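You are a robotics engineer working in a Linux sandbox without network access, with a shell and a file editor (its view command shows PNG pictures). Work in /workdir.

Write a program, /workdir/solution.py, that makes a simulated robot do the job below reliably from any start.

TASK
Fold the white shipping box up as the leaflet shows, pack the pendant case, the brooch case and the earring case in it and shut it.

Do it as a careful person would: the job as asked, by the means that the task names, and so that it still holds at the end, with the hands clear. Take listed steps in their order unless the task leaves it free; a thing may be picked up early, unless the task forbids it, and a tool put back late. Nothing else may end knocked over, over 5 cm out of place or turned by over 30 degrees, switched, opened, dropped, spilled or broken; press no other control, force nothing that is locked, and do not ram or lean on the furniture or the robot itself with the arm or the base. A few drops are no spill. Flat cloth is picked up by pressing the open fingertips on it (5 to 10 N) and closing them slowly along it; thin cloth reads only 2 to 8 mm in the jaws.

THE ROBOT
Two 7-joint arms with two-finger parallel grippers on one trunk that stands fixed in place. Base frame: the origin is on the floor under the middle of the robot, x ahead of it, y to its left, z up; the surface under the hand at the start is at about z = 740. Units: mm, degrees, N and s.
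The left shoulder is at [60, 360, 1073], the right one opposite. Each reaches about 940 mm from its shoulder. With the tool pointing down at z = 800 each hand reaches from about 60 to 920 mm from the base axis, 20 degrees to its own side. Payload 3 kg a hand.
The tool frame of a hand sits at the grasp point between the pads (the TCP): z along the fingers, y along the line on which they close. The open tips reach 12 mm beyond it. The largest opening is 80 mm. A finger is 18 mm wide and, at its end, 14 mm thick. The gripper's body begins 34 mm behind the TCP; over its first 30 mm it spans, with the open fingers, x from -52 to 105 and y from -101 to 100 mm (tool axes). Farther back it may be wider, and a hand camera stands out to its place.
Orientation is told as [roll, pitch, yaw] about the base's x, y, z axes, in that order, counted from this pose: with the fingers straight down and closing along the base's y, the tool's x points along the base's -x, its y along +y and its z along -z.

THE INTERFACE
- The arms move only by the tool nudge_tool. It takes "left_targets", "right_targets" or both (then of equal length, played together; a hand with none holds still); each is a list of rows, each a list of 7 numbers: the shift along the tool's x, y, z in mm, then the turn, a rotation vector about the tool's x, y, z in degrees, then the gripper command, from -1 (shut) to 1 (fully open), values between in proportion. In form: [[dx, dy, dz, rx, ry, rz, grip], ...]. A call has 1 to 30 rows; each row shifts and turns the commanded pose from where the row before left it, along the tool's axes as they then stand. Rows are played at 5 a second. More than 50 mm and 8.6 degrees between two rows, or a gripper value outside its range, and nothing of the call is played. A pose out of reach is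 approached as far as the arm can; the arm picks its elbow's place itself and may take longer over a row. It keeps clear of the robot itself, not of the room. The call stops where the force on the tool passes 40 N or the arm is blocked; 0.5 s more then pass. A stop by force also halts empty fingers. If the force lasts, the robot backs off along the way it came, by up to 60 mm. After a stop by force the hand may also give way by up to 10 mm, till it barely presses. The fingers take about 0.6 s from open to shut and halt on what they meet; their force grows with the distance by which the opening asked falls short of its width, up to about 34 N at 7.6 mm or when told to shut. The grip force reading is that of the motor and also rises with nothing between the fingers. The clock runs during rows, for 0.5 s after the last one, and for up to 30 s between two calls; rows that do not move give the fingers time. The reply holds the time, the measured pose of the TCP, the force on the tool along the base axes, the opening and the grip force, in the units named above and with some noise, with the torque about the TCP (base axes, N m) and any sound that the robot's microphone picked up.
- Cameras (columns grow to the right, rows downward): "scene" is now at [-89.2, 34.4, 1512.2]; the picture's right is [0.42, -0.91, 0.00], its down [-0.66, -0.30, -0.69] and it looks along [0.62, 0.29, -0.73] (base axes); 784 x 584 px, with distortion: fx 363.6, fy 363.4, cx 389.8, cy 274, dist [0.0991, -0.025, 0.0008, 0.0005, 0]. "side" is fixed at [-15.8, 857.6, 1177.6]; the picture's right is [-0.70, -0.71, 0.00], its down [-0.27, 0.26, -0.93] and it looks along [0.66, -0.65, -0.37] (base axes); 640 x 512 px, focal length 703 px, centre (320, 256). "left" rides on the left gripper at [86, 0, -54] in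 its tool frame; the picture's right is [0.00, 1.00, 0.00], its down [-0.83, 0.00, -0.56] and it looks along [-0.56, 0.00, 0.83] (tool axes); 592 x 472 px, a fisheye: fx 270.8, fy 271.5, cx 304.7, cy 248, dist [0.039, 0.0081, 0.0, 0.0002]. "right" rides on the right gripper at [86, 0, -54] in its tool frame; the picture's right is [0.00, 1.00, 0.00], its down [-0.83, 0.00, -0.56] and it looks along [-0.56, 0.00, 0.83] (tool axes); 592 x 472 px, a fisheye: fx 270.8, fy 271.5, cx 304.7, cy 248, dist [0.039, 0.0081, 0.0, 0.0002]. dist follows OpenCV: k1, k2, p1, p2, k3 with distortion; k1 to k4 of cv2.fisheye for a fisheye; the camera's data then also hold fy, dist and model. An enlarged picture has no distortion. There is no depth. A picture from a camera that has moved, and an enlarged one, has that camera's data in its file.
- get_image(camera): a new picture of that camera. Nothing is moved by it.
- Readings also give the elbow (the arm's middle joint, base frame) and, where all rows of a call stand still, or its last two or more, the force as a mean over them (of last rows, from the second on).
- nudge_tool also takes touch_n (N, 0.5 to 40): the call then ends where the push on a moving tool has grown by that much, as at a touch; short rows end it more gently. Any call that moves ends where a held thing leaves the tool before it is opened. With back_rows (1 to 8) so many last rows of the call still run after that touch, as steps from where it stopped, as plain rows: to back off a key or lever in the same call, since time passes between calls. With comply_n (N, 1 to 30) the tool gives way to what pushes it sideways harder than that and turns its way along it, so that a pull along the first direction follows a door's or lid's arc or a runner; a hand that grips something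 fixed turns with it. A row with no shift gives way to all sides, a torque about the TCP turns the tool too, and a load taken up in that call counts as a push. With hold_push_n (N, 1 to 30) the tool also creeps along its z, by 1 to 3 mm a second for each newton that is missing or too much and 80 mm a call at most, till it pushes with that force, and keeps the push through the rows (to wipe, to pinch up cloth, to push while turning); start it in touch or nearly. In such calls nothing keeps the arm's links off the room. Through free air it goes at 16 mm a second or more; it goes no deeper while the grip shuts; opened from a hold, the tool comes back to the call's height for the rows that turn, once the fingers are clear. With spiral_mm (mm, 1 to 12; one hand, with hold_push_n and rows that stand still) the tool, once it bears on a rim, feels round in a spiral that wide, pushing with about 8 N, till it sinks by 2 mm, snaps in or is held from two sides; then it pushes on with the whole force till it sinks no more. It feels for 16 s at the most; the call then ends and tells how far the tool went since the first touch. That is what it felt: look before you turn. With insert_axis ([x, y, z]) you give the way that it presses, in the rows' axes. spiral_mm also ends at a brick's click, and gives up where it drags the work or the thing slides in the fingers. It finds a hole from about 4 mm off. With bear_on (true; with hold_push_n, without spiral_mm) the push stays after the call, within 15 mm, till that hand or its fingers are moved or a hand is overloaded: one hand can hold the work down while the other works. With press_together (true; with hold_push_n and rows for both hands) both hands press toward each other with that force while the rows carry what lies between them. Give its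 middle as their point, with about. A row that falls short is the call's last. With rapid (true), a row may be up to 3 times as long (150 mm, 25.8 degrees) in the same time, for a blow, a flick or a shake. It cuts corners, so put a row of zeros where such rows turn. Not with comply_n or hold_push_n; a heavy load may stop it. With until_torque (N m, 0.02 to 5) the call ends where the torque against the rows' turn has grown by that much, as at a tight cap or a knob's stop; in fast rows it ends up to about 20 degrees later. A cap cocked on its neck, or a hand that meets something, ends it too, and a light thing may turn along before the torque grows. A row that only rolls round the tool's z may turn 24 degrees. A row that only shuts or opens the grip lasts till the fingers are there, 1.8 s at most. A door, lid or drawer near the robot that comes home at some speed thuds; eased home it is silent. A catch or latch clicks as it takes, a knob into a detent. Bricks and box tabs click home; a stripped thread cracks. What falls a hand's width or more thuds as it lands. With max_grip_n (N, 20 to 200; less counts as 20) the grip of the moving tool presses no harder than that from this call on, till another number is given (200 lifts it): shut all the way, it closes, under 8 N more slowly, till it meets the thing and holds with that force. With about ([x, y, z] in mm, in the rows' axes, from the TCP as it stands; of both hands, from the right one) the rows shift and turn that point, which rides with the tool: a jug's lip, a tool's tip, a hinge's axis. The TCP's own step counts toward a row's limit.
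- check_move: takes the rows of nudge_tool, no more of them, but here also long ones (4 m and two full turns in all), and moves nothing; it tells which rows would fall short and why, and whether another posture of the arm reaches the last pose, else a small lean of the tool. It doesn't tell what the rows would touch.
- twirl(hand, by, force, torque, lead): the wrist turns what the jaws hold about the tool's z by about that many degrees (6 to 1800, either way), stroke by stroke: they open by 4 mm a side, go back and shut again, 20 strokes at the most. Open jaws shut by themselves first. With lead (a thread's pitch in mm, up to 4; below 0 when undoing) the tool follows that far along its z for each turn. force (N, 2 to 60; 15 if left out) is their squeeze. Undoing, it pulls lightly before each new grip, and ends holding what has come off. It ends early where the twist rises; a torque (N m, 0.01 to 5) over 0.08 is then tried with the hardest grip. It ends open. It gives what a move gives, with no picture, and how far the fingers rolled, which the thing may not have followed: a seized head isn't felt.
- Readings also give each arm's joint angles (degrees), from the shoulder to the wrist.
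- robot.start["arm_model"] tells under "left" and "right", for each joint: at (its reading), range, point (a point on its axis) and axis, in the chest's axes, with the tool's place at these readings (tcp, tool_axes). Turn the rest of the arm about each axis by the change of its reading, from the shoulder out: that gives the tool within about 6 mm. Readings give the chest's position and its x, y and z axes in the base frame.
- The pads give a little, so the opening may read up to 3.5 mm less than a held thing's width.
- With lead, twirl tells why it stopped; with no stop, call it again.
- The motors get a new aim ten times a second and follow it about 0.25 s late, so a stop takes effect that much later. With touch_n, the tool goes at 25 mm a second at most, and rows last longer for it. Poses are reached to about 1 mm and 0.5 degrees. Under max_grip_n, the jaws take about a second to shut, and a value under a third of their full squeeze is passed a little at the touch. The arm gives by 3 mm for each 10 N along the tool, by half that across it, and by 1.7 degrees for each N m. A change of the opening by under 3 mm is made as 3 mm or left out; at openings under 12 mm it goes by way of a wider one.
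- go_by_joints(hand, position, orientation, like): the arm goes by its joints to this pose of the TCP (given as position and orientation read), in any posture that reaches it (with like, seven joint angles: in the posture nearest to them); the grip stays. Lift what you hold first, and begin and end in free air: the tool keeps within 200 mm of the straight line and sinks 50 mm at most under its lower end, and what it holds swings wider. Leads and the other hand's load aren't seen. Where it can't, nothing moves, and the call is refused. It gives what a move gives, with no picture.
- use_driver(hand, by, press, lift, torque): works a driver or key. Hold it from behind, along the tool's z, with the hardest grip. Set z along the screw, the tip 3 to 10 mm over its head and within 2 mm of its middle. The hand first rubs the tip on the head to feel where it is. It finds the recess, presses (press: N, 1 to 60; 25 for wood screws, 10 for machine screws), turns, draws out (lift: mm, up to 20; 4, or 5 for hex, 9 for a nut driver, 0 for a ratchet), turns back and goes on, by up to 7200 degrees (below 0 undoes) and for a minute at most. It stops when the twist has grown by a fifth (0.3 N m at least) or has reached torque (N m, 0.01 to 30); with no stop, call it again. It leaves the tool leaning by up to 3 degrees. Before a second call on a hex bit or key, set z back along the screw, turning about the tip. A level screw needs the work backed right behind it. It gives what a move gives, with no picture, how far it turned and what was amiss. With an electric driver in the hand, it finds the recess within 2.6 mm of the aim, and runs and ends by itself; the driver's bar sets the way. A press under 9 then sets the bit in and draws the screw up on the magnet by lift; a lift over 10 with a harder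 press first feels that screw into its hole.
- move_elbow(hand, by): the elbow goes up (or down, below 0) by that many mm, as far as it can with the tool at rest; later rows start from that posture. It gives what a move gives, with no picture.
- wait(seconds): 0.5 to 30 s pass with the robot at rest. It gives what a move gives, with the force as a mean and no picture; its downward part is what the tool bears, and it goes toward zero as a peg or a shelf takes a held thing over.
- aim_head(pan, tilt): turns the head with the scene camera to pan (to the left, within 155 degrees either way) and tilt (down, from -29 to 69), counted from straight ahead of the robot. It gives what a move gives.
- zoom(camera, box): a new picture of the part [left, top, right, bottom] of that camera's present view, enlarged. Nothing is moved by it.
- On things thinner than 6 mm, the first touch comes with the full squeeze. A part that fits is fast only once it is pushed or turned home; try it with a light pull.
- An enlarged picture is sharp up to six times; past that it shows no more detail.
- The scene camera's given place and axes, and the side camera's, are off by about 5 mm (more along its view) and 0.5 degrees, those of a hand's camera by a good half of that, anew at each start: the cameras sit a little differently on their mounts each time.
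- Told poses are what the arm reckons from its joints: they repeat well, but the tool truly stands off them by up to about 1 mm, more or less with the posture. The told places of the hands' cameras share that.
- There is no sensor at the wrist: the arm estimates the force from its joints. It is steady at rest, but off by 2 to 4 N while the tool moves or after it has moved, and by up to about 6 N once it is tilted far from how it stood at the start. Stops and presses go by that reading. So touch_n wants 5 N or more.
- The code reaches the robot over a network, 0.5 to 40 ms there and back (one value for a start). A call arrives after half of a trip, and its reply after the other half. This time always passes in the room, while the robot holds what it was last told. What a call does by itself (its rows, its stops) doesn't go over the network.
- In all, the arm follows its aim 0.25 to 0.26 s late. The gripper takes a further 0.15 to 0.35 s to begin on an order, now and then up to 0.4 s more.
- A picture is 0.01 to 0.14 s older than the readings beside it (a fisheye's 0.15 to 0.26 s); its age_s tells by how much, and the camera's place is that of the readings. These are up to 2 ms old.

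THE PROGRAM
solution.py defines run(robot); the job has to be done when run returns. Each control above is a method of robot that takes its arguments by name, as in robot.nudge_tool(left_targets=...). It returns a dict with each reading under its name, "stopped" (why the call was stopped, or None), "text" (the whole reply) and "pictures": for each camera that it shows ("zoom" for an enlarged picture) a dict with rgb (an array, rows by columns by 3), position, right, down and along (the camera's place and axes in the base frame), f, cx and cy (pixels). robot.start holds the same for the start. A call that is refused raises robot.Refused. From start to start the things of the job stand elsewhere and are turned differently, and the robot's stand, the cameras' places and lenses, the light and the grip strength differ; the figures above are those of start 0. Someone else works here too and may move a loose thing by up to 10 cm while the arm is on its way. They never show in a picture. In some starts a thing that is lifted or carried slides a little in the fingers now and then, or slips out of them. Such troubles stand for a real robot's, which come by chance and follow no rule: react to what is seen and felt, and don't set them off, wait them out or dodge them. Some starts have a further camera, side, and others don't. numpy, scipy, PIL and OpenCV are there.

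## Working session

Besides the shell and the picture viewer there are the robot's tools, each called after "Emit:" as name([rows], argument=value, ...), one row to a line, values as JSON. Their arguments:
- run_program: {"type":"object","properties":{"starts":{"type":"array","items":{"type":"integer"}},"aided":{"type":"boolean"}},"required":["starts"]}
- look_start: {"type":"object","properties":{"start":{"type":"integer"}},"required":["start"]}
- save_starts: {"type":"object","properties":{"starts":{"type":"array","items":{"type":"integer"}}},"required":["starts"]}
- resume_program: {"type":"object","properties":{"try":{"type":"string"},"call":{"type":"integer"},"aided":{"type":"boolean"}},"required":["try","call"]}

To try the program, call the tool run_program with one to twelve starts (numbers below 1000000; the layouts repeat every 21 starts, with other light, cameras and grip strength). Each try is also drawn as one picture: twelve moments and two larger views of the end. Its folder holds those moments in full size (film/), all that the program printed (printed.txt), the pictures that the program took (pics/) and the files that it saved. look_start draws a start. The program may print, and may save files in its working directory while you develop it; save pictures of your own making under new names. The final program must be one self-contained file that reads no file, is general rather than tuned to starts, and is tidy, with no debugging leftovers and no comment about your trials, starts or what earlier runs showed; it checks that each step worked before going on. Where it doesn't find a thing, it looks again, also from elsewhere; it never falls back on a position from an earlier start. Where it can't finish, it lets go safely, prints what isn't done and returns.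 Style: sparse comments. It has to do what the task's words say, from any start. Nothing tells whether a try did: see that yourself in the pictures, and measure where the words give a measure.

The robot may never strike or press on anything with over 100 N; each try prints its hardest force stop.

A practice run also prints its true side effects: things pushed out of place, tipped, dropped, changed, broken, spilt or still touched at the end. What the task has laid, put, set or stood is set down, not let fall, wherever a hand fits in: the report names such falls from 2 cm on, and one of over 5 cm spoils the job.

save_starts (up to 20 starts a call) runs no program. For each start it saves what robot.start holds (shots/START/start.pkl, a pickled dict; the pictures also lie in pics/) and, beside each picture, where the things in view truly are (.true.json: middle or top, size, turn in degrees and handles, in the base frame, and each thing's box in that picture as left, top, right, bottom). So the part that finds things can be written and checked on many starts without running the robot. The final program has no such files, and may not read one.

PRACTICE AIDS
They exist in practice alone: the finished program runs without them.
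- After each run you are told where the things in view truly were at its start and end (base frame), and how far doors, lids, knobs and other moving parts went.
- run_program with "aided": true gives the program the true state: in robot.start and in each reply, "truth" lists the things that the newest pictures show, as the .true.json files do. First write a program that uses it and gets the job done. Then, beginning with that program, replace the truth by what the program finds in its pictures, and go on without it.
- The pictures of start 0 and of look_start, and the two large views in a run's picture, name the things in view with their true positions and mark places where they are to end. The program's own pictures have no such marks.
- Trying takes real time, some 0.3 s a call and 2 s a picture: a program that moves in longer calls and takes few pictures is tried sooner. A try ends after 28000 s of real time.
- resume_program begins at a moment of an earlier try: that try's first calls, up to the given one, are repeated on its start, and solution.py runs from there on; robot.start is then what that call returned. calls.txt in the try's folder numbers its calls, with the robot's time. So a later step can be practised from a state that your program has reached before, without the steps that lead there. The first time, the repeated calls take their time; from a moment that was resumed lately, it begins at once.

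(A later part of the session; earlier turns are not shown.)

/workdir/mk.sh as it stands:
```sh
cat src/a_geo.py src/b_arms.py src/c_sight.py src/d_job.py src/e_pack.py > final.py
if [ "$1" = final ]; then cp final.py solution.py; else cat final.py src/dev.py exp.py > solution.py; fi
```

```bash
cd /workdir; cat src/d_job.py
```

```text
WORK = vec(500, 40)
CLEAR = {'left': vec(450, 400, 1000), 'right': vec(450, -250, 1000)}
YAW_MIDDLE = {'left': -65, 'right': 65}
HOLD = 26


def lowest(R, width):
    """How far the lowest corner of the fingertips lies under the TCP."""
    return max(-(R @ vec(x, y, TIP))[2] for x in (-8, 8) for y in (-width / 2 - 15, width / 2 + 15))


def by_point(p, R, point, width):
    """The pose that brings a point of the tool to p."""
    return Pose(vec(*p) - R @ vec(*point), R, width)


class Bench(Arms):
    """Moves and looks in the frame of the box."""

    def __init__(self, robot):
        super().__init__(robot)
        self.box = Box(*WORK, TABLE, 0)
        self.mounts = {hand: np.zeros(6) for hand in HANDS}
        self.calibrated = False

    def together(self, paths, **options):
        def in_base(p=None, R=None, width=None):
            return Pose(None if p is None else self.box.to_base(p), None if R is None else self.box.axes @ R, width)
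        return self.play({h: [in_base(*pose) for pose in poses] for h, poses in paths.items()}, **options)

    def move(self, hand, *poses, **options):
        return self.together({hand: poses}, **options)

    def at(self, hand):
        return self.box.to_box(self.aim[hand].p)

    def give(self, hand):
        """How far the hand is pushed off its aim."""
        return self.box.axes.T @ (self.pose(hand).p - self.aim[hand].p)

    def grip(self, hand, width, **options):
        self.move(hand, Pose(None, None, width), settle=3, **options)

    def rise(self, hand, z=130):
        p = self.at(hand)
        if p[2] < z - 3:
            self.move(hand, Pose((p[0], p[1], z)), free=True)

    def over(self, hand, p, yaw, lean=0, width=None, z=130):
        """Up, across and round to above p, the way that keeps the wrist in its range."""
        self.rise(hand, min(z, 130))
        self.tuck_elbow(hand)
        R = self.box.axes.T @ self.aim[hand].R
        now = np.degrees(np.arctan2(-R[0, 1] - R[1, 0], R[1, 1] - R[0, 0]))
        now = YAW_MIDDLE[hand] + wrap(now - YAW_MIDDLE[hand])
        goal = vec(p[0], p[1], z)
        if abs(now - yaw) > 100:
            self.move(hand, Pose((self.at(hand) + goal) / 2, attitude((now + yaw) / 2)), step=45, angle=8)
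            self.tuck_elbow(hand)
        self.move(hand, Pose(goal, attitude(yaw, lean), width), step=45, angle=8, free=True)
        self.tuck_elbow(hand)

    def park(self, hand):
        self.over(hand, self.box.to_box(CLEAR[hand]), 0, width=80, z=240)

    def bear_down(self, hand, pose, push):
        """Lowers a hand to a pose in which it touches, and leaves it pressing there."""
        self.move(hand, pose._replace(p=pose.p + 6 * UP), settle=1, free=True)
        self.move(hand, Pose(pose.p - push / STIFFNESS * UP), step=2.5, settle=1)
        short = push / STIFFNESS - self.give(hand)[2]
        if short > 6:
            raise Trouble('the holding hand met nothing')
        if short > 1.5:
            self.move(hand, Pose(self.at(hand) - short * UP), step=2.5, settle=1)
        self.pressing[hand] = self.aim[hand]

    def hold(self, hand, u, v, lean, width=80, push=HOLD):
        """Holds a flat panel down, with the fingers side by side along u."""
        R = attitude(90, lean)
        self.over(hand, (u, v), 90, lean, width)
        self.bear_down(hand, Pose(vec(u, v, 2 * CARD + lowest(R, width)), R, width), push)

    def view(self, camera):
        self.shot = self.robot.get_image(camera=camera)
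        return View(self.shot['pictures'][camera], camera, {h: self.pose(h) for h in HANDS}, self.mounts.get(camera, np.zeros(6)))

    def views(self):
        self.wait(0.5)
        return [self.view(h) for h in HANDS]

    def spread_hands(self, yaw=0, apart=150, z=190):
        self.together({h: [Pose(vec(-10, k * apart, z), attitude(-k * yaw))] for h, k in zip(HANDS, (1, -1))},
                      step=45, angle=8, free=True)

    def look_poses(self, yaw=0, apart=150):
        self.spread_hands(yaw, apart)
        return self.views()

    def observe(self, *unknown, parts=NAMES, views=None):
        """Updates the box from the hands' cameras; these creases may stand at any angle. Gives their angles."""
        views = views or self.views()
        box = search_creases(views, self.box, unknown)
        loose = [n for n in parts if n in unknown or abs(box.angles.get(n, 0)) > 3]
        box = refine(views, box, loose, parts, (6, 4, 3, 2.5))
        found, shown = support(views, box, parts)
        if found < 0.4 * shown or found < 40:
            raise Trouble('the box is not where it was')
        self.box = box
        return [box.angles[name] for name in unknown]

    def overview(self):
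        """Fixes the box from above with both hands, where its place is known only roughly."""
        views = self.look_poses()
        shifts = [vec(x, y, 0, 0) for x in (-16, 0, 16) for y in (-16, 0, 16)]
        fits = [refine(views, self.box.but(shift=s), reaches=(12, 8, 5)) for s in shifts]
        self.box = max(fits, key=lambda box: merit(views, box, reach=4))
        if not self.calibrated:
            self.box = refine(views, self.box, mounts=self.mounts, reaches=(6, 4, 3))
        self.observe(views=views)

    def expect(self, angles):
        self.box = self.box.but(angles)

    def find_box(self):
        """Looks for the box from the head, then fixes it from above."""
        for hand in HANDS:
            self.park(hand)
        for pan, tilt in ((15, 45), (0, 50), (30, 40)):
            self.robot.aim_head(pan=pan, tilt=tilt)
            scene = self.view('scene')
            box = refine([scene], search_box(scene, self.box, WORK + (70, 0)))
            found, shown = support([scene], box)
            if found > 0.4 * shown > 25:
                self.box = box
                return self.overview()
        raise Trouble('the box is not in sight')

    def calibrate(self):
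        """Views from three sides tell the blank's place and how the cameras sit on the hands."""
        views = self.look_poses() + self.look_poses(90, 190) + self.look_poses(180, 160)
        self.box = refine(views, self.box, mounts=self.mounts, reaches=(10, 7, 5, 3, 2.5, 2))
        self.spread_hands(90, 190)
        found, shown = support(views, self.box)
        if found < 0.7 * shown:
            raise Trouble('the views of the blank disagree')
        self.calibrated = True

    def off_work_place(self, most):
        return np.linalg.norm(self.box.place[:2] - WORK) > most or abs(self.box.place[3]) > most / 2.5

    def drag(self):
        """Slides the blank under light fingertips toward the place where both hands reach all round it."""
        spots = {'left': vec(0, 95, 2 * CARD + TIP), 'right': vec(0, -185, 2 * CARD + TIP)}
        way = vec(*(WORK - self.box.place[:2]), 0, -self.box.place[3])
        goal = self.box.but(shift=way + np.clip(0.3 * way, -45, 45))
        self.together({h: [Pose(p + 8 * UP, attitude(0), 80)] for h, p in spots.items()}, settle=1, free=True)
        self.together({h: [Pose(p - 3.5 * UP)] for h, p in spots.items()}, step=2, settle=2)
        level = np.mean([self.give(h)[2] for h in HANDS]) - 3.5
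        self.play({h: [Pose(goal.to_base(p + (level - 3.5) * UP), goal.axes @ attitude(0))] for h, p in spots.items()},
                  step=10, angle=2, settle=2)
        z = np.mean([self.pose(h).p[2] for h in HANDS]) - 2 * CARD - TIP + 0.3
        self.play({h: [Pose(self.aim[h].p + 20 * UP)] for h in HANDS}, step=5)
        self.box = Box(*WORK, z, 0, self.box.angles)
        self.overview()


class Edge:
    """A flap that lies flat, worked by the back of an upright shut finger."""

    def __init__(self, name, along, length, yaw):
        self.name, self.length, self.yaw = name, length, yaw
        self.out = vec(*PANELS[name].out, 0)
        self.hinge = self.out * (self.out[:2] @ PANELS[name].hinge) + along * (1 - np.abs(self.out)) * (1, 1, 0)

    def finger(self, r, z):
        """The pose with the finger's back r beyond the crease and its tip at height z."""
        return Pose(self.hinge + self.out * (r + FINGER) + UP * (z + TIP))

    def angle_under(self, p):
        """The flap's angle when it is pushed past upright by a hand at p."""
        return np.degrees(np.arctan2(p[2] - TIP - CARD, (p - self.hinge) @ self.out - FINGER))

    def pushing(self, angle):
        """Up to upright the finger's back bears on the flap's edge, from there on its tip on the flap's face."""
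        r = self.length - 7.5
        if angle > 90:
            return self.finger(r * cos(angle) + CARD * sin(angle), CARD + r * sin(angle) - CARD * cos(angle))
        rub = np.interp(angle, (40, 70), (2.5, 0))
        return self.finger(self.length * cos(angle) + CARD * sin(angle) - rub, np.clip(self.length * sin(angle) - 9, 2, r + CARD))


class Folder(Bench):
    """The steps of the leaflet. A crease keeps about 0.6 of the angle at which it has been held."""

    def start_flap(self, hand, edge, top=48, dwell=2):
        """Breaks a crease: the fingertip feels for the cut edge, presses on it and takes it up by friction."""
        length = edge.length
        self.over(hand, edge.finger(length + 8, 0).p, edge.yaw, width=0)
        self.move(hand, edge.finger(length + 6, 7), settle=1, free=True)
        self.move(hand, edge.finger(length + 6, 0.2), step=1.5)
        for r in np.arange(length, length - 9, -2):
            self.move(hand, edge.finger(r, 0.2), step=1.5, settle=1)
            give = self.give(hand) @ edge.out
            if give > 1.6:
                break
        else:
            raise Trouble(f'the edge of the {edge.name} was not felt')
        slip = r + give - length
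        self.move(hand, *[edge.finger(slip + (length - 3.6) * cos(t), 0.2 + (length - 2) * sin(t))
                          for t in np.arange(0, top + 1, 4)], step=5, settle=2)
        self.wait(dwell)
        self.move(hand, edge.finger(length + 6, length * sin(top)), edge.finger(length + 6, 7), step=8, free=True)

    def bend(self, hand, edge, now, top, dwell=8, firm=False):
        """Pushes a started flap from the angle now on to top; firm makes up for the give of the arm."""
        length, now = edge.length, min(now, 88)
        start = edge.finger(length + 6, max(7, length * sin(now) - 9))
        if np.linalg.norm(self.at(hand) - start.p) > 8:
            self.over(hand, start.p, edge.yaw, width=0)
            self.move(hand, start, settle=1, free=True)
        self.move(hand, *[edge.pushing(t) for t in (*np.arange(now - 3, top, 5), top)], step=5, settle=1)
        for aim in range(int(top) + 4, 174, 4) if firm else ():
            if edge.angle_under(self.at(hand) + self.give(hand)) > top or self.give(hand)[2] * STIFFNESS > 20:
                break
            self.move(hand, edge.pushing(aim), step=1.5, settle=2)
        self.wait(dwell)
        self.move(hand, *[edge.pushing(t) for t in np.arange(top, 90, -12)], edge.finger(length + 6, length - 5), step=10)
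        self.rise(hand, 110)

    def raise_sides(self):
        for k, side in ((-1, 'near side'), (1, 'far side')):
            if self.box.angles[side] > 30:
                continue
            self.over('right', (k * 60, -150), 90, width=0)
            self.hold('left', -k * 12, 25, -42)
            edge = Edge(side, -25, 47.5, 90)
            self.observe()
            self.start_flap('right', edge)
            self.bend('right', edge, 22, 88, 5)
            self.rise('left', 60)
            if self.observe(side)[0] < 30:
                raise Trouble(f'the {side} did not come up')

    def crease_sides(self):
        self.over('right', (100, -100), 90, width=0)
        self.hold('left', 0, 150, -35)
        self.observe()
        for side in ('far side', 'near side'):
            for top in (144, 152):
                if self.box.angles[side] < 81:
                    self.bend('right', Edge(side, 0, 47.5, 90), self.box.angles[side], top, firm=True)
                    self.expect(dict(zip(family(side), (87, -15, -15))))
                    self.observe(*family(side))
            if self.box.angles[side] < 76:
                raise Trouble(f'the {side} does not stay up')

    def fold_ear(self, hand, k, m, top):
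        """Turns in the ear of side k (-1 near, 1 far) at end m (-1 back, 1 front) with a finger's narrow side.

        The finger rises on the way, which lifts the ear's tip over the slot in the base.
        """
        yaw = 0 if k < 0 else -180 * m

        def pushing(t, gap=0):
            along, across = vec(-k * sin(t), m * cos(t), 0), vec(k * cos(t), m * sin(t), 0)
            axis = vec(k * 97.5, m * 68, TIP + np.interp(t, (40, 80, 105, 140), (10, 15, 15, 11)))
            return Pose(axis + 47 * along + (10.5 + gap) * across, attitude(yaw + k * m * max(t, 0)), 0)

        name = f"{'near' if k < 0 else 'far'} {'back' if m < 0 else 'front'} ear"
        start = min(self.box.angles[name] - 12, 45)
        self.over(hand, pushing(start, 12).p, yaw + k * m * max(start, 0), width=0)
        self.move(hand, pushing(start, 12), settle=1, free=True)
        self.move(hand, pushing(start, 4), *[pushing(t) for t in np.linspace(start, top, 28)], step=9, angle=8.4, settle=1)
        self.wait(8)
        self.move(hand, *[pushing(t) for t in np.linspace(top, 65, 10)[1:]], step=12, angle=8.4)
        self.rise(hand)
        self.expect({name: 0.58 * top})
        self.observe(name)

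    def fold_ears(self, hand, m, tops, least):
        end = 'back' if m < 0 else 'front'
        for k, side in ((-1, 'near'), (1, 'far')):
            name = f'{side} {end} ear'
            self.observe(name)
            for top in tops:
                if self.box.angles[name] < least:
                    self.fold_ear(hand, k, m, top)
            if self.box.angles[name] < least - 10:
                raise Trouble(f'the {name} does not stay in')

    def fold_back_ears(self):
        """These go in past square, or their tips would pin the back wall down."""
        if 'left' not in self.pressing:
            self.over('right', (0, -150), 90, width=0)
            self.hold('left', 0, 150, -35)
        self.fold_ears('right', -1, (158, 168), 86)

    def fold_front_ears(self):
        self.over('right', (0, -200), 90, z=150)
        self.over('left', (-60, 190), 0, z=150)
        self.hold('right', 0, -160, 20)
        self.fold_ears('left', 1, (141, 152), 72)

    def raise_front(self):
        """Lifts the wall's free end, gets a slanted finger under it and stands the wall up."""
        if self.box.angles['front'] > 35:
            return
        self.over('left', (0, 200), 0, width=0)
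        self.hold('right', 0, -48, 0, 50, 28)
        self.observe()
        if self.box.angles['rim'] + self.box.angles['inner'] < 15:
            self.start_flap('left', Edge('rim', 0, 52.7, 0), 62, 5)
            self.rise('left', 90)
            self.expect({'rim': 23, 'inner': 4})
            if self.observe('rim')[0] + self.box.angles['inner'] < 15:
                raise Trouble('the front wall was not started')
        R = attitude(90, -45)

        def under(v, z):
            return by_point((0, v, z), R, (9, 0, TIP), 0)

        def lifting(t):
            r = np.interp(t, (25, 65), (86, 61))
            return under(72 + r * cos(t), CARD + r * sin(t))

        self.over('left', under(178, 0).p, 90, -45, 0, z=100)
        self.move('left', under(178, 14), settle=1, free=True)
        self.move('left', under(161, 14), *[lifting(t) for t in np.arange(12, 101, 4)], step=6, settle=1)
        self.wait(8)
        self.move('left', *[lifting(t) for t in (90, 75, 60)], under(135, 55), under(160, 80), step=12)
        self.over('left', (0, 170), 0, z=150)
        self.expect({'front': 52, 'rim': 26})
        if self.observe('front')[0] < 35:
            raise Trouble('the front wall did not come up')

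    def square_sides(self):
        """Sides that lean out hold the ears too high for the wall's top to pass over them."""
        self.over('left', (-100, 150), -90, width=0, z=150)
        self.hold('right', 0, -160, 20)
        self.observe()
        for side in ('near side', 'far side'):
            self.bend('left', Edge(side, -15, 47.5, -90), 82, 96, 3)
            self.expect({side: 89})

    def roll_front(self):
        """Rolls the wall over the ears with one finger's back, then swings its inner half down between the jaws."""
        def corner(p, width, tilt=0, outer=False):
            return by_point(p, attitude(0, -tilt), (0, -width / 2 - FINGER * outer, TIP), width)

        def on_inner(wall, bend, r, share):
            def way(t):
                return vec(0, cos(t), sin(t))
            return (vec(0, 72, CARD) + 48 * way(wall) + 6 * way(wall + bend * share) + r * way(wall + bend)
                    + CARD * way(wall + bend - 90))

        def tucking(bend):
            p = vec(0, 65 - 38 * sin(bend) + CARD * cos(bend), 48 + 38 * cos(bend) + CARD * sin(bend))
            tilt = np.interp(bend, (105, 155), (15, -8))
            return corner(p, (75 - p[1]) / cos(tilt), tilt)

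        self.over('left', (0, 170), 0, width=60, z=150)
        self.hold('right', 0, -98, 20)
        self.observe()
        if self.box.angles['front'] < 80:
            least = min(self.box.angles['rim'] + self.box.angles['inner'] + 12, 82)
            way = [corner(on_inner(a, max(b, least), 33, 0.9), 60, outer=True)
                   for a, b in ((52, 45), (65, 45), (78, 46), (88, 50), (90, 60))]
            way += [corner(on_inner(90, max(b, least), 38, 1), width, tilt, True)
                    for b, width, tilt in ((66, 56, 4), (74, 50, 8), (82, 47, 12))]
            self.move('left', *[corner((0, 128, z), 60, outer=True) for z in (95, 78)], settle=1, free=True)
            self.move('left', *way, corner((0, 29, 50), 47, 15), step=5)
        else:
            self.move('left', corner((0, 29, 110), 47, 15), free=True)
            self.move('left', corner((0, 29, 50), 47, 15), step=5)
        self.move('left', *[tucking(b) for b in (100, 110, 120, 130, 140, 150, 156)], step=2.5)
        self.expect({'front': 90, 'rim': 80, 'inner': 99})

    def lock_front(self):
        """Pinches the double wall low down and rocks the jaws till both tabs click into the base."""
        def pinching(v, z, lean, width=0):
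            return by_point((0, v, z), attitude(0, lean), (0, 0, TIP), width)

        if self.clicks >= 2:
            return
        if self.box.angles['front'] < 80:
            self.square_sides()
        self.roll_front()
        for pull in (70, 72, 74):
            self.move('left', pinching(62, 12, 8, 30), step=2.5, settle=1)
            self.grip('left', 0)
            self.move('left', pinching(68, 12, 8), step=2.5, settle=1)
            for lean in (-3, 8, -5, 9, -7, 10):
                self.move('left', pinching(pull, 12, lean), step=2.5, angle=2.5, settle=2)
                if self.clicks >= 2:
                    self.move('left', pinching(68.5, 13, 0), step=2.5, angle=2.5)
                    return self.grip('left', 30)
            self.move('left', pinching(67, 13, 8), step=2.5)
            self.grip('left', 30)
        raise Trouble('the tabs did not click home')

    def start_back(self):
        """Breaks the back wall's crease by tipping the tray up; lifting the lid might break the lid's crease instead."""
        def tipped(t):
            return Pose(vec(0, -72, CARD) + turn([t, 0, 0]) @ vec(0, 140.5, 42), attitude(0, t / 4))

        self.over('left', (0, 68.5), 0, width=34, z=150)
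        self.hold('right', 0, -94, 30)
        self.observe()
        self.move('left', tipped(0), settle=1, free=True)
        self.grip('left', 0)
        if not 6 < self.pose('left').width < 13:
            raise Trouble('the front wall is not in the jaws')
        self.move('left', *[tipped(t) for t in range(2, 21, 2)], step=5)
        self.wait(2)
        self.move('left', *[tipped(t) for t in range(18, -1, -2)], step=8, settle=1)
        self.grip('left', 34)
        self.rise('left')

    def hold_lid(self):
        self.hold('left', 0, -142, -42, push=28)
        self.expect({'back': 0, 'lid': 0})
        self.observe(parts=family('back'))

    def hold_rim(self):
        pose = by_point((0, 70, 51), attitude(-90, -45), (8, 0, TIP), 80)
        self.over('left', pose.p, -90, -45, 80)
        self.bear_down('left', pose, 22)

    def swing_back(self, entry, r, dwell):
        """Gets a slanted finger under the lid's end and stands the back wall up with it."""
        R = attitude(-90, 45)

        def under(v, z):
            return by_point((0, v, z), R, (9, 0, TIP), 0)

        def lifting(t):
            reach = np.interp(t, (12, 40), (r, 155))
            return under(-72 - reach * cos(t), CARD + reach * sin(t))

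        self.over('right', under(entry, 0).p, -90, 45, 0, z=110)
        self.hold_rim()
        self.observe()
        self.move('right', under(entry, 14.5), settle=1, free=True)
        self.move('right', under(-77 - r, 14.5), lifting(7), lifting(12), step=6)
        self.move('right', *[lifting(t) for t in np.arange(15, 100, 3)], step=12)
        self.wait(dwell)
        self.move('right', *[lifting(t) for t in np.arange(95, 34, -5)], under(-285, 110), step=15)

    def raise_back(self):
        """The flap is started first, so that a finger gets under the lid."""
        self.start_back()
        if self.box.angles['flap'] < 25:
            self.over('right', (-60, -304), 0, width=0)
            self.hold_lid()
            edge = Edge('flap', -58, 39, 0)
            self.start_flap('right', edge)
            self.bend('right', edge, 20, 70, 3)
            if self.observe('flap', parts=family('back'))[0] < 25:
                raise Trouble('the flap did not come up')
            self.over('left', (0, 100), 0)
        self.swing_back(-302, 198, 0.5)
        self.expect({'back': 36})
        raised = self.observe('back', 'lid')[0]
        self.lay_lid()
        self.rise('left')
        self.observe('back', 'lid')
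        if raised < 20:
            raise Trouble('the back wall did not come up')

    def lay_lid(self):
        """Lays the lid back on the table by a wing, where its creases can be worked."""
        def on_wing(t):
            return Pose(vec(-112, -72 - 125 * cos(t) + FINGER, 3 + 125 * sin(t) + TIP))

        self.rise('right', 220)
        self.over('right', on_wing(55).p, 0, width=0, z=220)
        self.move('right', on_wing(55), free=True)
        self.move('right', *[on_wing(t) for t in np.arange(50, 1, -4)], step=10)
        self.wait(2)
        self.rise('right')
        self.expect({'back': 9})

    def fold_tucks(self):
        """The wings have to lean in to pass the side walls; the flap has to spring out against the front wall."""
        self.over('right', (-140, -250), 90, width=0)
        self.hold_lid()
        tucks = ((Edge('near wing', -205, 39.7, 90), 162, 91), (Edge('far wing', -205, 39.7, 90), 162, 91),
                 (Edge('flap', -58, 39, 0), 112, 57))
        for edge, top, least in tucks:
            for _ in range(3):
                now = self.box.angles[edge.name]
                if now >= least:
                    break
                if now < 12:
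                    self.start_flap('right', edge)
                elif now > least - 15:
                    top = min(top + (least + 3 - now) / 0.6, 174)
                self.bend('right', edge, max(now, 20), top)
                self.observe(edge.name, parts=family('back'))
            if self.box.angles[edge.name] < least - 3:
                raise Trouble(f'the {edge.name} does not stay folded')
        self.over('right', (0, -300), 0)
        self.over('left', (0, 100), 0, width=80)
        self.expect({'back': 10})
        self.observe('back')

    def stand_back(self):
        if self.box.angles['back'] < 35:
            self.swing_back(-290, 162, 8)
            self.expect({'back': 52})
            if self.observe('back', 'lid')[0] < 35:
                raise Trouble('the back wall does not stay up')
            self.rise('left')
```

```bash
cd /workdir; cat src/e_pack.py src/dev.py rs.py exp.py
```

```text
class Job(Folder):
    """Packing and shutting, and the order of all steps."""

    def __init__(self, robot):
        super().__init__(robot)
        self.cases = {}
        self.packed = set()

    def slot(self, case):
        """The cases stand in a row that leaves room for the wings."""
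        gap, before = 5, CASES[:CASES.index(case)]
        first = -(sum(c.width + gap for c in CASES) - gap) / 2
        return vec(first + sum(c.width + gap for c in before) + case.width / 2, -2, 2 * CARD + CASE_HEIGHT)

    def survey_cases(self, wanted):
        """Looks over the table from a few places till the wanted case is seen."""
        for spot in ((540, 400), (480, 130), (640, 520), (380, 400)):
            self.over('left', self.box.to_box(vec(*spot, 0)), 0, width=80, z=230)
            self.wait(0.5)
            view, z = self.view('left'), self.box.place[2] + CASE_HEIGHT + 4
            self.cases.pop(wanted, None)
            for case in CASES:
                border = case_outline(view, case, vec(spot[0] + 50, spot[1], z), 300)
                if border is not None and case not in self.packed:
                    self.cases[case] = fit_case([(view.origin, border)], case, z)
            if wanted in self.cases:
                return
        raise Trouble(f'the {wanted.name} is not in sight')

    def sight(self, case, near, half=70):
        self.wait(0.5)
        view = self.view('left')
        border = case_outline(view, case, near, half)
        if border is None:
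            raise Trouble(f'the {case.name} is not where it was')
        return view.origin, border

    def grip_yaw(self, case):
        """Of the two ways to grip a case, the one with more room for the fingers."""
        x, y, z, yaw = self.cases[case]
        obstacles = [square(*place, other.width)[:, :2] for other, place in self.cases.items() if other != case]
        for u, v, half in ((-97, 0, (2, 72)), (97, 0, (2, 72)), (0, 68.5, (97, 5)), (-70, -68, (28, 3)), (70, -68, (28, 3))):
            obstacles.append(np.array([self.box.to_base((u + i * half[0], v + j * half[1], 0))[:2] for i in (-1, 1) for j in (-1, 1)]))

        def room(way):
            fingers = vec(*[(a, k * (case.width / 2 + b), 0) for a in (-9, 0, 9) for b in (6, 13, 20) for k in (-1, 1)])
            fingers = (fingers @ turn([0, 0, way]).T)[:, :2] + (x, y)
            return min(10, *(outside(fingers, corners).min() for corners in obstacles)) - abs(way) / 100

        way = wrap(yaw, 90)
        return max((way, way - 90), key=room) - self.box.place[3]

    def holds(self, case):
        return self.aim['left'].width < 1 and abs(self.pose('left').width - case.width) < 5

    def pick(self, case):
        if case not in self.cases:
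            self.survey_cases(case)
        place, opening = self.cases[case], case.width + 14
        try:
            sightings = []
            for height, half in ((130, 130), (50, 55)):
                p = self.box.to_box(place[:3])
                self.over('left', p, self.grip_yaw(case), width=opening, z=p[2] + height)
                sightings.append(self.sight(case, place[:3], half))
                place = self.cases[case] = fit_case(sightings, case, place[2])
        except Trouble:
            self.cases.pop(case)
            raise
        p, yaw = self.box.to_box(place[:3]), self.grip_yaw(case)
        self.move('left', Pose(p + 25 * UP, attitude(yaw)), settle=1, free=True)
        if self.move('left', Pose(p), step=5, settle=1, touch_n=9):
            self.cases.pop(case)
            raise Trouble(f'a finger met the {case.name}')
        self.move('left', Pose(None, None, 0), settle=6, max_grip_n=20)
        if not self.holds(case):
            self.grip('left', opening)
            self.cases.pop(case)
            raise Trouble(f'the {case.name} is not in the jaws')

    def carry(self, case):
        """Takes the case low to the box, lifts it just over the front wall and finds how it sits in the jaws."""
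        slot, p, clear = self.slot(case), self.at('left'), 51 + CASE_HEIGHT + 7
        way = [Pose(vec(p[0], p[1], 54))]
        if p[1] > 125:
            way += [Pose(vec(slot[0], 125, 54), attitude(0)), Pose(vec(slot[0], 120, clear))]
        else:
            way += [Pose(vec(p[0], p[1], clear), attitude(0))]
        self.move('left', *way, Pose(vec(slot[0], slot[1], clear)), step=25, carrying=True, free=True)
        tcp = self.pose('left').p
        if not self.holds(case):
            raise Trouble(f'the {case.name} slipped out')
        place = fit_case([self.sight(case, tcp, 55)], case, tcp[2])
        return self.box.axes.T @ (place[:3] - tcp), wrap(place[3] - self.box.place[3], 90)

    def set_down(self, case, offset, twist):
        R = turn([0, 0, -twist])
        p = self.slot(case) - R @ offset
        self.move('left', Pose(vec(p[0], p[1], self.at('left')[2]), attitude(-twist)), settle=1, carrying=True, free=True)
        touched = self.move('left', Pose(p + 4 * UP), step=5, carrying=True, touch_n=9)
        for _ in range(7):
            if touched or self.give('left')[2] > 0.9:
                break
            self.move('left', Pose(self.at('left') - 2 * UP), step=2, settle=1, carrying=True)
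        self.grip('left', case.width + 12)
        self.rise('left', 100)

    def pack(self, case):
        self.park('right')
        if not self.holds(case):
            self.pick(case)
        self.cases.pop(case, None)
        self.set_down(case, *self.carry(case))
        goal = self.box.to_base(self.slot(case))
        place = self.cases[case] = fit_case([self.sight(case, goal)], case, goal[2])
        miss = self.box.to_box(place[:3]) - self.slot(case)
        if abs(miss[0]) > 4 or abs(miss[1]) > 12 or abs(wrap(place[3] - self.box.place[3], 90)) > 7:
            raise Trouble(f'the {case.name} does not lie in its place')
        self.packed.add(case)

    def shut(self):
        """The right hand brings the lid over and backs the box from behind while the left one tucks the flap in."""
        def on_lid(z, t, r, lean, width):
            R = attitude(0, lean)
            along, outward = vec(0, -cos(t), sin(t)), vec(0, -sin(t), -cos(t))
            sunk = min(0, FINGER * R[:, 1] @ outward)
            return by_point(vec(-20, -72, z) + r * along + (CARD - sunk) * outward, R, (0, width / 2, TIP), width)

        def rising(t):
            return on_lid(CARD, t, np.interp(t, (50, 88), (172, 122.7)), 50, np.interp(t, (55, 88), (0, 80)))

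        def falling(t, r=72.7):
            behind = np.degrees(np.arccos(np.clip((CARD - r * cos(t) - CARD * sin(t)) / 80, 0, 1)))
            return on_lid(49.5, t, r, min(behind, np.interp(t, (110, 159), (50, 30))), 80)

        def corner(v, z):
            return by_point((0, v, z), attitude(-90, -38), (-8, 0, TIP), 80)

        def on_flap(flap, gape, r):
            t = gape - flap
            return corner(-72 + 133 * cos(gape) + r * cos(t) - CARD * sin(t), 49.5 + 133 * sin(gape) + r * sin(t) + CARD * cos(t))

        self.stand_back()
        self.over('right', (-20, -285), 0, 50, 0)
        self.hold_rim()
        start = min(self.observe('back')[0], 55) - 8
        self.move('right', rising(start), settle=1, free=True)
        self.move('right', *[rising(t) for t in np.arange(start, 89, 4)], step=10)
        self.move('right', *[falling(t) for t in range(95, 146, 5)], step=5, settle=1)
        self.move('left', Pose(self.at('left') + 10 * UP), step=5)
        self.move('left', corner(105, 85), step=10, free=True)
        self.move('right', *[falling(t) for t in (150, 155, 159.5)], step=5, settle=1)
        self.move('left', *[on_flap(f, 20.5, 30) for f in range(50, 106, 5)], step=4, settle=1)
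        for gape, r in ((18.5, 29), (16.5, 25), (14, 19)):
            self.together({'left': [on_flap(103, gape, r)], 'right': [falling(180 - gape)]}, step=2, settle=1)
        self.move('left', corner(75, 66), corner(110, 90), step=5)
        self.move('right', *[falling(t) for t in (172, 178, 182)], step=2, settle=2)
        self.wait(3)
        self.move('right', Pose(self.at('right') + (0, -2, 4)), step=2)
        self.move('right', Pose(self.at('right') + (0, -20, 60)), step=5)
        self.over('left', (0, 150), 0, width=80, z=150)
        self.over('right', (0, -150), 0, width=80, z=150)
        self.expect({'back': 90, 'lid': 90, 'flap': 90, 'near wing': 90, 'far wing': 90})
        if self.observe('lid')[0] + self.box.angles['back'] < 175:
            raise Trouble('the lid did not stay shut')

    def lay_out(self):
        self.find_box()
        for _ in range(4):
            self.drag()
            if not self.off_work_place(9):
                self.calibrate()
                return
        raise Trouble('the blank does not come to the work place')

    def steps(self):
        """Each step with the creases that it may leave at any angle."""
        sides = family('near side') + family('far side')
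        return [('laying out the blank', self.lay_out, []),
                ('raising the sides', self.raise_sides, ['near side', 'far side']),
                ('creasing the sides', self.crease_sides, sides),
                ('folding in the back ears', self.fold_back_ears, ['near back ear', 'far back ear']),
                ('folding in the front ears', self.fold_front_ears, ['near front ear', 'far front ear']),
                ('raising the front wall', self.raise_front, ['front', 'rim']),
                ('locking the front wall', self.lock_front, family('front')),
                ('raising the back wall', self.raise_back, ['back', 'flap']),
                ('folding the wings and the flap', self.fold_tucks, ['back', 'near wing', 'far wing', 'flap']),
                ('standing the back wall up', self.stand_back, ['back', 'lid']),
                *[(f'packing the {case.name}', partial(self.pack, case), []) for case in CASES],
                ('shutting the lid', self.shut, ['back', 'lid'])]

    def back_off(self):
        """Takes the working hand out along its fingers, then the holding one straight up."""
        for hand in sorted(HANDS, key=lambda h: h in self.pressing):
            _, R, width = self.pose(hand)
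            holding = hand in self.pressing
            if self.aim[hand].width < width - 3 and not any(self.holds(case) for case in CASES):
                self.grip(hand, min(width + 24, 80))
            if self.at(hand)[2] < 240:
                self.play({hand: [Pose(self.aim[hand].p + (14 * UP if holding else -40 * R[:, 2]))]}, step=5)
                self.rise(hand)

    def recover(self, creases):
        """Gets both hands clear and finds out how the box stands."""
        self.back_off()
        for hand, v in zip(HANDS, (190, -260)):
            self.rise(hand, 250)
            self.over(hand, (-10, v), 0, z=250)
        try:
            self.observe(*creases)
        except Trouble:
            self.find_box()
            self.observe(*creases)

    def attempt(self, name, step, creases):
        for count in range(5):
            try:
                if count:
                    self.recover(creases)
                return step()
            except (Trouble, self.robot.Refused) as trouble:
                print(f'{name}: {trouble}')
        raise Unfinished(name)


# ---- development only ----
import time as _time
np.set_printoptions(precision=1, suppress=True, linewidth=200)
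def _ab(n): return ''.join(w[0] for w in n.split()) if ' ' in n else n[:2]
_TRUE = {'front wall': 'front', 'wall top': 'rim', 'inner wall': 'inner', 'back wall': 'back', 'lid': 'lid', 'lid flap': 'flap'}
def _mine(n):
    n = n.replace('white shipping box', '').strip()
    return _TRUE.get(n) or n.replace('right', 'near').replace('left', 'far').replace('lid wing', 'wing')
class Spy:
    def __init__(s, robot): s._r = robot; s.start = robot.start; s.Refused = robot.Refused; s.n = 0; s.job = None
    def __getattr__(s, name):
        f = getattr(s._r, name)
        def call(**k):
            r = f(**k); s.n += 1; j = s.job
            if 'left_position' in r:
                import inspect
                who = [x.function for x in inspect.stack(0) if x.function not in ('call', 'play', 'move', 'together', 'do', 'run', '<module>', '_run_code', '_run_module_as_main')][:2]
                txt = ' '.join(f"{h[0].upper() if h + '_targets' in k else h[0]}{j.box.to_box(vec(*r[h + '_position']))}F{vec(*r[h + '_contact_force']).round()}w{r[h + '_grip_width']:.1f}g{r[h + '_grip_force']:.0f}" for h in HANDS)
                rows = max([len(v) for kk, v in k.items() if kk.endswith('targets')] or [0])
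                heard = [x[:200] for x in r['text'].split('\n') if 'heard' in x or 'out of reach' in x]
                open('log.txt', 'a').write(re.sub(r' +', ' ', f"{s.n} {r['t']:.1f} {(who or ['run'])[0]}:{rows or name} {txt} {(r['stopped'] or '')[:75]} {' '.join(heard)}").replace('[ ', '[').replace('. ', ' ').replace('.]', ']') + '\n')
            return r
        return call
class Dev(Job):
    def __init__(s, robot):
        robot = Spy(robot); robot.job = s
        super().__init__(robot); s.truth = {}; s.shown = {}; s.loud = False; s.npic = 0; s.cheat = 'truth' in robot.start
    def view(s, camera):
        v = super().view(camera)
        for t in s.shot.get('truth', []): s.truth[_mine(t['name'])] = t
        s.npic += 1
        return v
    def observe(s, *u, **k):
        s.truth = {} if not k.get('views') else s.truth
        before = s.box; views = k['views'] = k.get('views') or s.views()
        try:
            try: super().observe(*u, **k)
            except Trouble:
                print('  LOST')
                if not s.cheat: raise
        finally:
            import pickle
            pickle.dump(([(v.picture, v.camera, {h: tuple(p) for h, p in v.hands.items()}, s.mounts[v.camera]) for v in views], before.place, before.angles, u, k.get('parts', NAMES), s.truth), open(f'obs{s.npic:03d}.pkl', 'wb'))
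            T = s.truth; b = T.get('')
            f, n = support(views, s.box, k.get('parts', NAMES))
            err = b and s.box.place[[0, 1, 3]] - vec(*b['centre'][:2], wrap(b['yaw'] + 180))
            ang = []
            for name, a in s.box.angles.items():
                t = T.get(name, {}).get('now')
                if name in u or (t is not None and abs(a - t) > 4.5 and abs(a - t - s.shown.get(name, 0)) > 3):
                    ang.append(f"{_ab(name)}={a:.0f}" + ('' if t is None else f"/{t:.0f}"))
                if t is not None: s.shown[name] = a - t
            print(f"  {s.reply['t']:.0f} o{s.npic} {s.box.place[[0, 1, 3]]} e{err} {f:.0f}/{n}", *ang)
        if s.cheat:
            if b and max(abs(err)) > 3.5 and not b['tilt']: s.box.place[[0, 1, 3]] -= err; print('  CHEAT place')
            for name in s.box.angles:
                t = T.get(name, {}).get('now')
                if t is not None and abs(t - s.box.angles[name]) > 7 and name in k.get('parts', NAMES): s.box.angles[name] = t; s.shown[name] = 0
        return [s.box.angles[n] for n in u]
    def sight(s, case, near, half=70):
        s.wait(0.5); s.truth = {}
        view = s.view('left'); border = case_outline(view, case, near, half); t = s.truth.get(case.name)
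        import pickle
        pickle.dump((view.picture, s.mounts['left'], case.name, near, half, t, tuple(s.pose('left'))), open(f'case{s.npic:03d}.pkl', 'wb'))
        if border is None: raise Trouble(f'the {case.name} is not where it was')
        x = fit_case([(view.origin, border)], case, near[2])
        print(f"  {s.reply['t']:.0f} c{s.npic} {case.name[:2]} {x} e{t and np.r_[x[:3] - t['centre'] - 10 * UP, wrap(x[3] - t['yaw'], 90)]} tilt{t and t['tilt']}")
        return view.origin, border
    def state(s):
        return (s.box.place.round(2).tolist(), {k: round(float(v), 1) for k, v in s.box.angles.items()}, {k: v.round(2).tolist() for k, v in s.mounts.items()})
    def restore(s, st, press=()):
        s.box = Box(*st[0], st[1]); s.mounts = {k: vec(*v) for k, v in st[2].items()}; s.calibrated = True
        for h, p in press: s.aim[h] = s.pressing[h] = s.aim[h]._replace(p=vec(*p))
    def true(s, tag, *names, cams=('scene', 'left')):
        s.truth = {}
        for c in cams: s.view(c)
        print('  #', f"{s.reply['t']:.0f}", tag, s.box.to_box(s.pose('left').p), s.force('left').round(), f"w{s.pose('left').width:.1f} g{s.reply['left_grip_force']:.0f}", 'CLICK' * s.reply['text'].count('click'), *[f"{_ab(n)}={t['now']:.1f}" for n, t in sorted(s.truth.items()) if any(x == n or x == 'side' and x in n for x in names) and 'now' in t])
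    def do(s, first=0, last=99, retry=False):
        for i, (name, step, creases) in list(enumerate(s.steps()))[first:last + 1]:
            print(f"== {i} {name} t={s.reply['t']:.1f}")
            open('states.txt', 'a').write(f"{i} {s.robot.n} {s.reply['t']:.1f} {s.state()!r} {[(h, p.p.round(1).tolist()) for h, p in s.pressing.items()]}\n")
            try:
                if retry: s.attempt(name, step, creases)
                else: step()
            except (Trouble, Unfinished) as e:
                print('TROUBLE', s.reply['t'], e); s.view('scene'); return
        open('states.txt', 'a').write(f"{i+1} {s.robot.n} {s.reply['t']:.1f} {s.state()!r} {[(h, p.p.round(1).tolist()) for h, p in s.pressing.items()]}\n")
# python3 rs.py RUN STEP 'body'  -> exp.py that restores the state at that step; prints the call to resume from
import sys, ast, re
run, step, body = sys.argv[1], int(sys.argv[2]), sys.argv[3]
line = [l for l in open(f'runs/{run}/states.txt') if l.startswith(f'{step} ')][-1]
_, n, t, rest = line.split(' ', 3)
i = rest.rindex(') [') + 1
calls = [l.split() for l in open(f'runs/{run}/calls.txt') if l[0].isdigit()]
call = [c[0] for c in calls if abs(float(c[1]) - float(t)) < 0.06][-1]
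open('exp.py', 'w').write(f"def run(robot):\n    j = Dev(robot)\n    j.restore({rest[:i]}, {rest[i:].strip()})\n" + ''.join('    ' + l + '\n' for l in body.split('\n')))
import os; os.system('sh mk.sh && python3 -c "import solution"'); print('resume', run, call)
def run(robot):
    j = Dev(robot)
    j.restore(([505.29, 46.39, 740.45, 1.53], {'front': 90.0, 'rim': 80.0, 'inner': 99.0, 'back': 0.0, 'lid': 0.0, 'flap': 0.0, 'near side': 86.5, 'near wing': 0.0, 'near front ear': 83.9, 'near back ear': 89.6, 'far side': 88.3, 'far wing': 0.0, 'far front ear': 84.5, 'far back ear': 90.8}, {'left': [-1.05, -3.43, -2.61, -0.29, 0.22, 0.16], 'right': [0.97, -0.59, -0.61, 0.11, -0.08, 0.26]}), [('right', [507.0, -51.3, 747.9])])
    j.box.place[:] = (506.5, 47, 740.44, 1.2)
    j.aim['left'] = j.pressing['left'] = j.pose('left')._replace(p=j.pose('left').p - 9.5 * UP)
    R = attitude(-90, 45); j.pressing.pop('right'); j.aim['right'] = j.pose('right')
    under = lambda v, z: by_point((0, v, z), R, (9, 0, TIP), 0)
    lifting = lambda t, r=198: under(-72 - r * cos(t), CARD + r * sin(t))
    def T(tag):
        j.true(tag, 'back', 'lid', 'flap', cams=('scene', 'right')); b = j.truth.get('', {}); print('      ', b.get('centre'), b.get('tilt'), j.force('right').round())
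    j.move('right', under(-302, 14.5), settle=1, free=True)
    j.move('right', under(-275, 14.5), lifting(7), lifting(12), step=6); T(12)
    for t in (18, 24, 30, 36, 45, 54, 66, 78, 90):
        j.move('right', lifting(t - 3), lifting(t), step=12); T(t)
```

```bash
cd /workdir; ls runs | tail -15; cat t3.py; cat t5.py
```

```text
058_start19
059_start19
060_start19
061_start19
062_start19
063_start19
064_start19
065_start19
066_start19
067_start19
068_start19
069_start19
070_start19
071_start19
072_start19
from vt import *
ims=[]
for a in sys.argv[2:]:
    views, box, u, parts, true, T = load_obs(f'runs/{sys.argv[1]}/obs{int(a):03d}.pkl')
    b=refine(views,true,parts=parts)
    print(a,u,b.place,support(views,b,parts))
    for v in views:
        im=draw(v,b,1.0,parts,crop=False); ims.append(im)
sheet(ims,2)
from vt import *
import glob
for run in sys.argv[1:]:
  for f in sorted(glob.glob(f'runs/{run}/obs*.pkl')):
    views, box, u, parts, true, T = load_obs(f)
    loose=[n for n in parts if abs(true.angles.get(n,0))>3 or n=='back' and true.angles['front']>80]
    b=refine(views,true,loose,parts,(6,4,3,2.5))
    a=support(views,b,parts); s=support(views,b,parts,3,True)
    out=[]
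    for sh in ((12,0,0,0),(0,12,0,0),(0,-25,0,0),(25,0,0,0),(0,0,0,6)):
        c=refine(views,b.but(shift=vec(*sh)),loose,parts,(6,4,3,2.5)); e=np.abs(c.place-b.place).max()
        x=support(views,c,parts,3,True); out.append('  - ' if e<2.5 else f'{x[0]/max(x[1],1):.2f}')
    print(run[:3],f[-7:-4],f'{a[0]/a[1]:.2f} stark {s[0]/max(s[1],1):.2f}/{s[1]}',*out)
```

```bash
cd /workdir; cat runs/072_start19/printed.txt | tail -40; cat runs/071_start19/printed.txt | tail -30; grep -n "def " old/fold.py
```

```text
  # 534 12 [-1.2 71.8 65.4] [-6.  1. 27.] w79.8 g0  fl=35.2 li=2.0
       [507.0, 47.0, 742.0] 0 [-2. -1. -1.]
  # 535 18 [-1.2 72.  65.4] [-6.  2. 27.] w79.8 g0  fl=35.2 li=4.7
       [507.0, 47.0, 742.0] 0 [-1. -1. -0.]
  # 536 24 [-1.1 72.5 65.6] [-5.  2. 27.] w79.8 g0  fl=35.2 li=6.8
       [507.0, 47.0, 743.0] 1 [-2. -2.  1.]
  # 537 30 [-1.1 73.  65.4] [-5.  4. 28.] w79.8 g0  fl=35.2 li=9.2
       [507.0, 47.0, 744.0] 2 [-0. -2.  1.]
  # 538 36 [-1.  73.4 65.4] [-6.  4. 27.] w79.8 g0  fl=35.2 li=11.6
       [507.0, 47.0, 745.0] 3 [-1. -1. -1.]
  # 539 45 [-0.9 73.4 65.4] [-5.  4. 26.] w79.8 g0  fl=35.2 li=12.9
       [507.0, 47.0, 745.0] 3 [-1. -2.  0.]
  # 540 54 [-0.8 73.  65.4] [-5.  3. 27.] w79.8 g0  fl=35.2 li=12.9
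       [507.0, 47.0, 744.0] 2 [-2. -2.  1.]
  # 542 66 [-0.6 72.5 65.4] [-4.  2. 27.] w79.8 g0  fl=35.2 li=12.9
       [507.0, 47.0, 744.0] 2 [-2. -1.  0.]
  # 543 78 [-0.6 71.9 65.5] [-4.  1. 27.] w79.8 g0  ba=64.4 fl=35.2 li=12.8
       [507.0, 47.0, 742.0] 0 [-2. -2.  1.]
  # 544 90 [-0.6 71.7 65.5] [-4.  0. 27.] w79.8 g0  ba=77.0 fl=37.1 li=12.2
       [507.0, 47.0, 742.0] 0 [-0. -3.  2.]
Traceback (most recent call last):
  File "solution.py", line 1379, in run
    j.move('right', under(-302, 14.5), settle=1, free=True)
    ~~~~~~^^^^^^^^^^^^^^^^^^^^^^^^^^^^^^^^^^^^^^^^^^^^^^^^^
  File "solution.py", line 573, in move
    return self.together({hand: poses}, **options)
           ~~~~~~~~~~~~~^^^^^^^^^^^^^^^^^^^^^^^^^^
  File "solution.py", line 570, in together
    return self.play({h: [in_base(*pose) for pose in poses] for h, poses in paths.items()}, **options)
           ~~~~~~~~~^^^^^^^^^^^^^^^^^^^^^^^^^^^^^^^^^^^^^^^^^^^^^^^^^^^^^^^^^^^^^^^^^^^^^^^^^^^^^^^^^^
  File "solution.py", line 163, in play
    raise Trouble(why)
<run_path>.Trouble: stopped in row 4 (right hand): the arm was blocked; the commanded pose is now the measured one
6:def turn(axis, deg): return Rot.from_rotvec(np.asarray(axis, float)*deg, degrees=True).as_matrix()
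10:    def __init__(s, robot):
13:    def P(s, *p): return s.C + s.A @ V(*p)
14:    def loc(s, p): return s.A.T @ (p - s.C)
15:    def locate(s, tag="", cams=("side",), at=(0, -70, 20), size=600):
32:    def path(s, h, pts, **kw):
35:    def to(s, h, p=None, R=None, w=None, **kw): return s.path(h, [(p, R, w)], **kw)
36:    def at(s, h): return s.loc(s.b.cmd[h][0])
37:    def rise(s, h, z=130):
40:    def yaw_of(s, h):
45:    def over(s, h, p, yaw, lean=np.eye(3), w=None, z=130):
54:    def park(s, h, yaw=0):
56:    def hold(s, h, u, v, yaw, lean=np.eye(3), w=80, push=20, top=3):
63:    def lift(s, h, hinge, out, L, yaw, top=88, first=36):
66:        def tcp(r, z): return (hinge + out*(r+13.5) + UP*(z+TIP), None, None)
72:    def unlift(s, h, out, L):
74:    def raise_sides(s):
84:    def overfold_side(s, h, k, yaw, now=48, top=128, r=46):
85:        def pose(t, w, r=r):
101:    def press_over(s, h, hinge, out, L, yaw, now=44, top=134, dwell=8, r=36, force=0):
104:        def tcp(a, z): return (hinge + out*(a+13.5) + UP*(z+TIP), None, None)
105:        def tip(t, r=r): return tcp(r*cos(t) + 1.5*sin(t), 1.5 + r*sin(t) - 1.5*cos(t))
120:    def fold_ear(s, h, k, m, yaw, top=141, dwell=8, r=47, z=14, start=-20, sink=3):
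122:        def tcp(t, gap=0):
136:    def tuck(s, h):
142:    def chain(s, a, b, r, off=1.5, share=0.5):
146:    def roll_front(s, h='left'):
153:        def down(b, r=38):
159:        def squeeze(v, t): return (V(0, v, 13) - rot('x', -t) @ V(0, 0, -TIP), rot('x', -t) @ R0, 0)
166:    def first_stroke(s, h, hinge, out, L, yaw, top):
169:        def tcp(r, z): return (hinge + out*(r+13.5) + UP*(z+TIP), None, None)
178:    def start_front(s, h='left'):
190:    def by_corner(s, p, back, w, tilt=0):
193:    def raise_front(s, h='left'):
195:        def K(v, z, x=9): return (V(0, v, z) - R @ V(x, 0, TIP), R, 0)
196:        def arc(t, r=61): return K(72 + r*cos(t), 1.5 + r*sin(t))
203:        def over(t, r): return K(72 + r*cos(t) + 1.5*sin(t), 49.5 + r*sin(t) - 1.5*cos(t), -9)
207:    def start_flap(s, h, hinge, out, L, yaw, top=48):
210:        def tcp(r, z): return (hinge + out*(r+13.5) + UP*(z+TIP), None, None)
226:    def crease(s, h, hinge, out, L, yaw, top, dwell=8, start=True):
229:        def tcp(r, z): return (hinge + out*(r+13.5) + UP*(z+TIP), None, None)
233:        def tip(t): return tcp(r*cos(t) + 1.5*sin(t), 1.5 + r*sin(t) - 1.5*cos(t))
246:    def raise_lid(s, h='right'):
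249:        def K(v, z, x=9): return (V(0, v, z) - R @ V(x, 0, TIP), R, 0)
250:        def arc(t, r=160): return K(-72 - r*cos(t) - 1.5*sin(t), 1.5 + r*sin(t))
259:    def shut_lid(s, h='right', r=72.7, u=-20):
260:        def pose(hinge, t, r, lean, w):
266:        def rise(t): return pose(low, t, np.interp(t, (50, 88), (172, r+50)), np.interp(t, (12, 40), (33, 50)), np.interp(t, (55, 88), (0, 80)))
267:        def fall(t):
276:        def see(tag=''): s.locate(tag, at=(0, 30, 50), size=260); s.C, s.A = C, A
279:        def corner(v, z): return (V(0, v, z) - Q @ V(-8, 0, TIP), Q, 80)
282:        def push(f, a=20.5, at=30):
294:    def grip_front(s, h='left'):
300:    def let_go(s, h, w=34):
302:    def raise_back(s, h='right'):
304:        def K(v, z, x=9): return (V(0, v, z) - R @ V(x, 0, TIP), R, 0)
305:        def arc(t, r=198): return K(-72 - r*cos(t), 1.5 + r*sin(t))
312:    def lay_back(s, h='right'):
313:        def arc(t, r=125): return (V(-112, -72 - r*cos(t) + 13.5, 3 + r*sin(t) + TIP), None, None)
320:    def fold_flap(s, h='right', now=35, top=180, r=30, L=38, u=0):
322:        def K(a, z): return (V(u, -253-a, z) - R @ V(-8, 0, TIP), R, 0)
323:        def tip(t): return K(r*cos(t) + 1.5*sin(t), 1.5 + r*sin(t) - 1.5*cos(t))
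331:    def hold_rim(s, h='left', lean=45, push=16):
```

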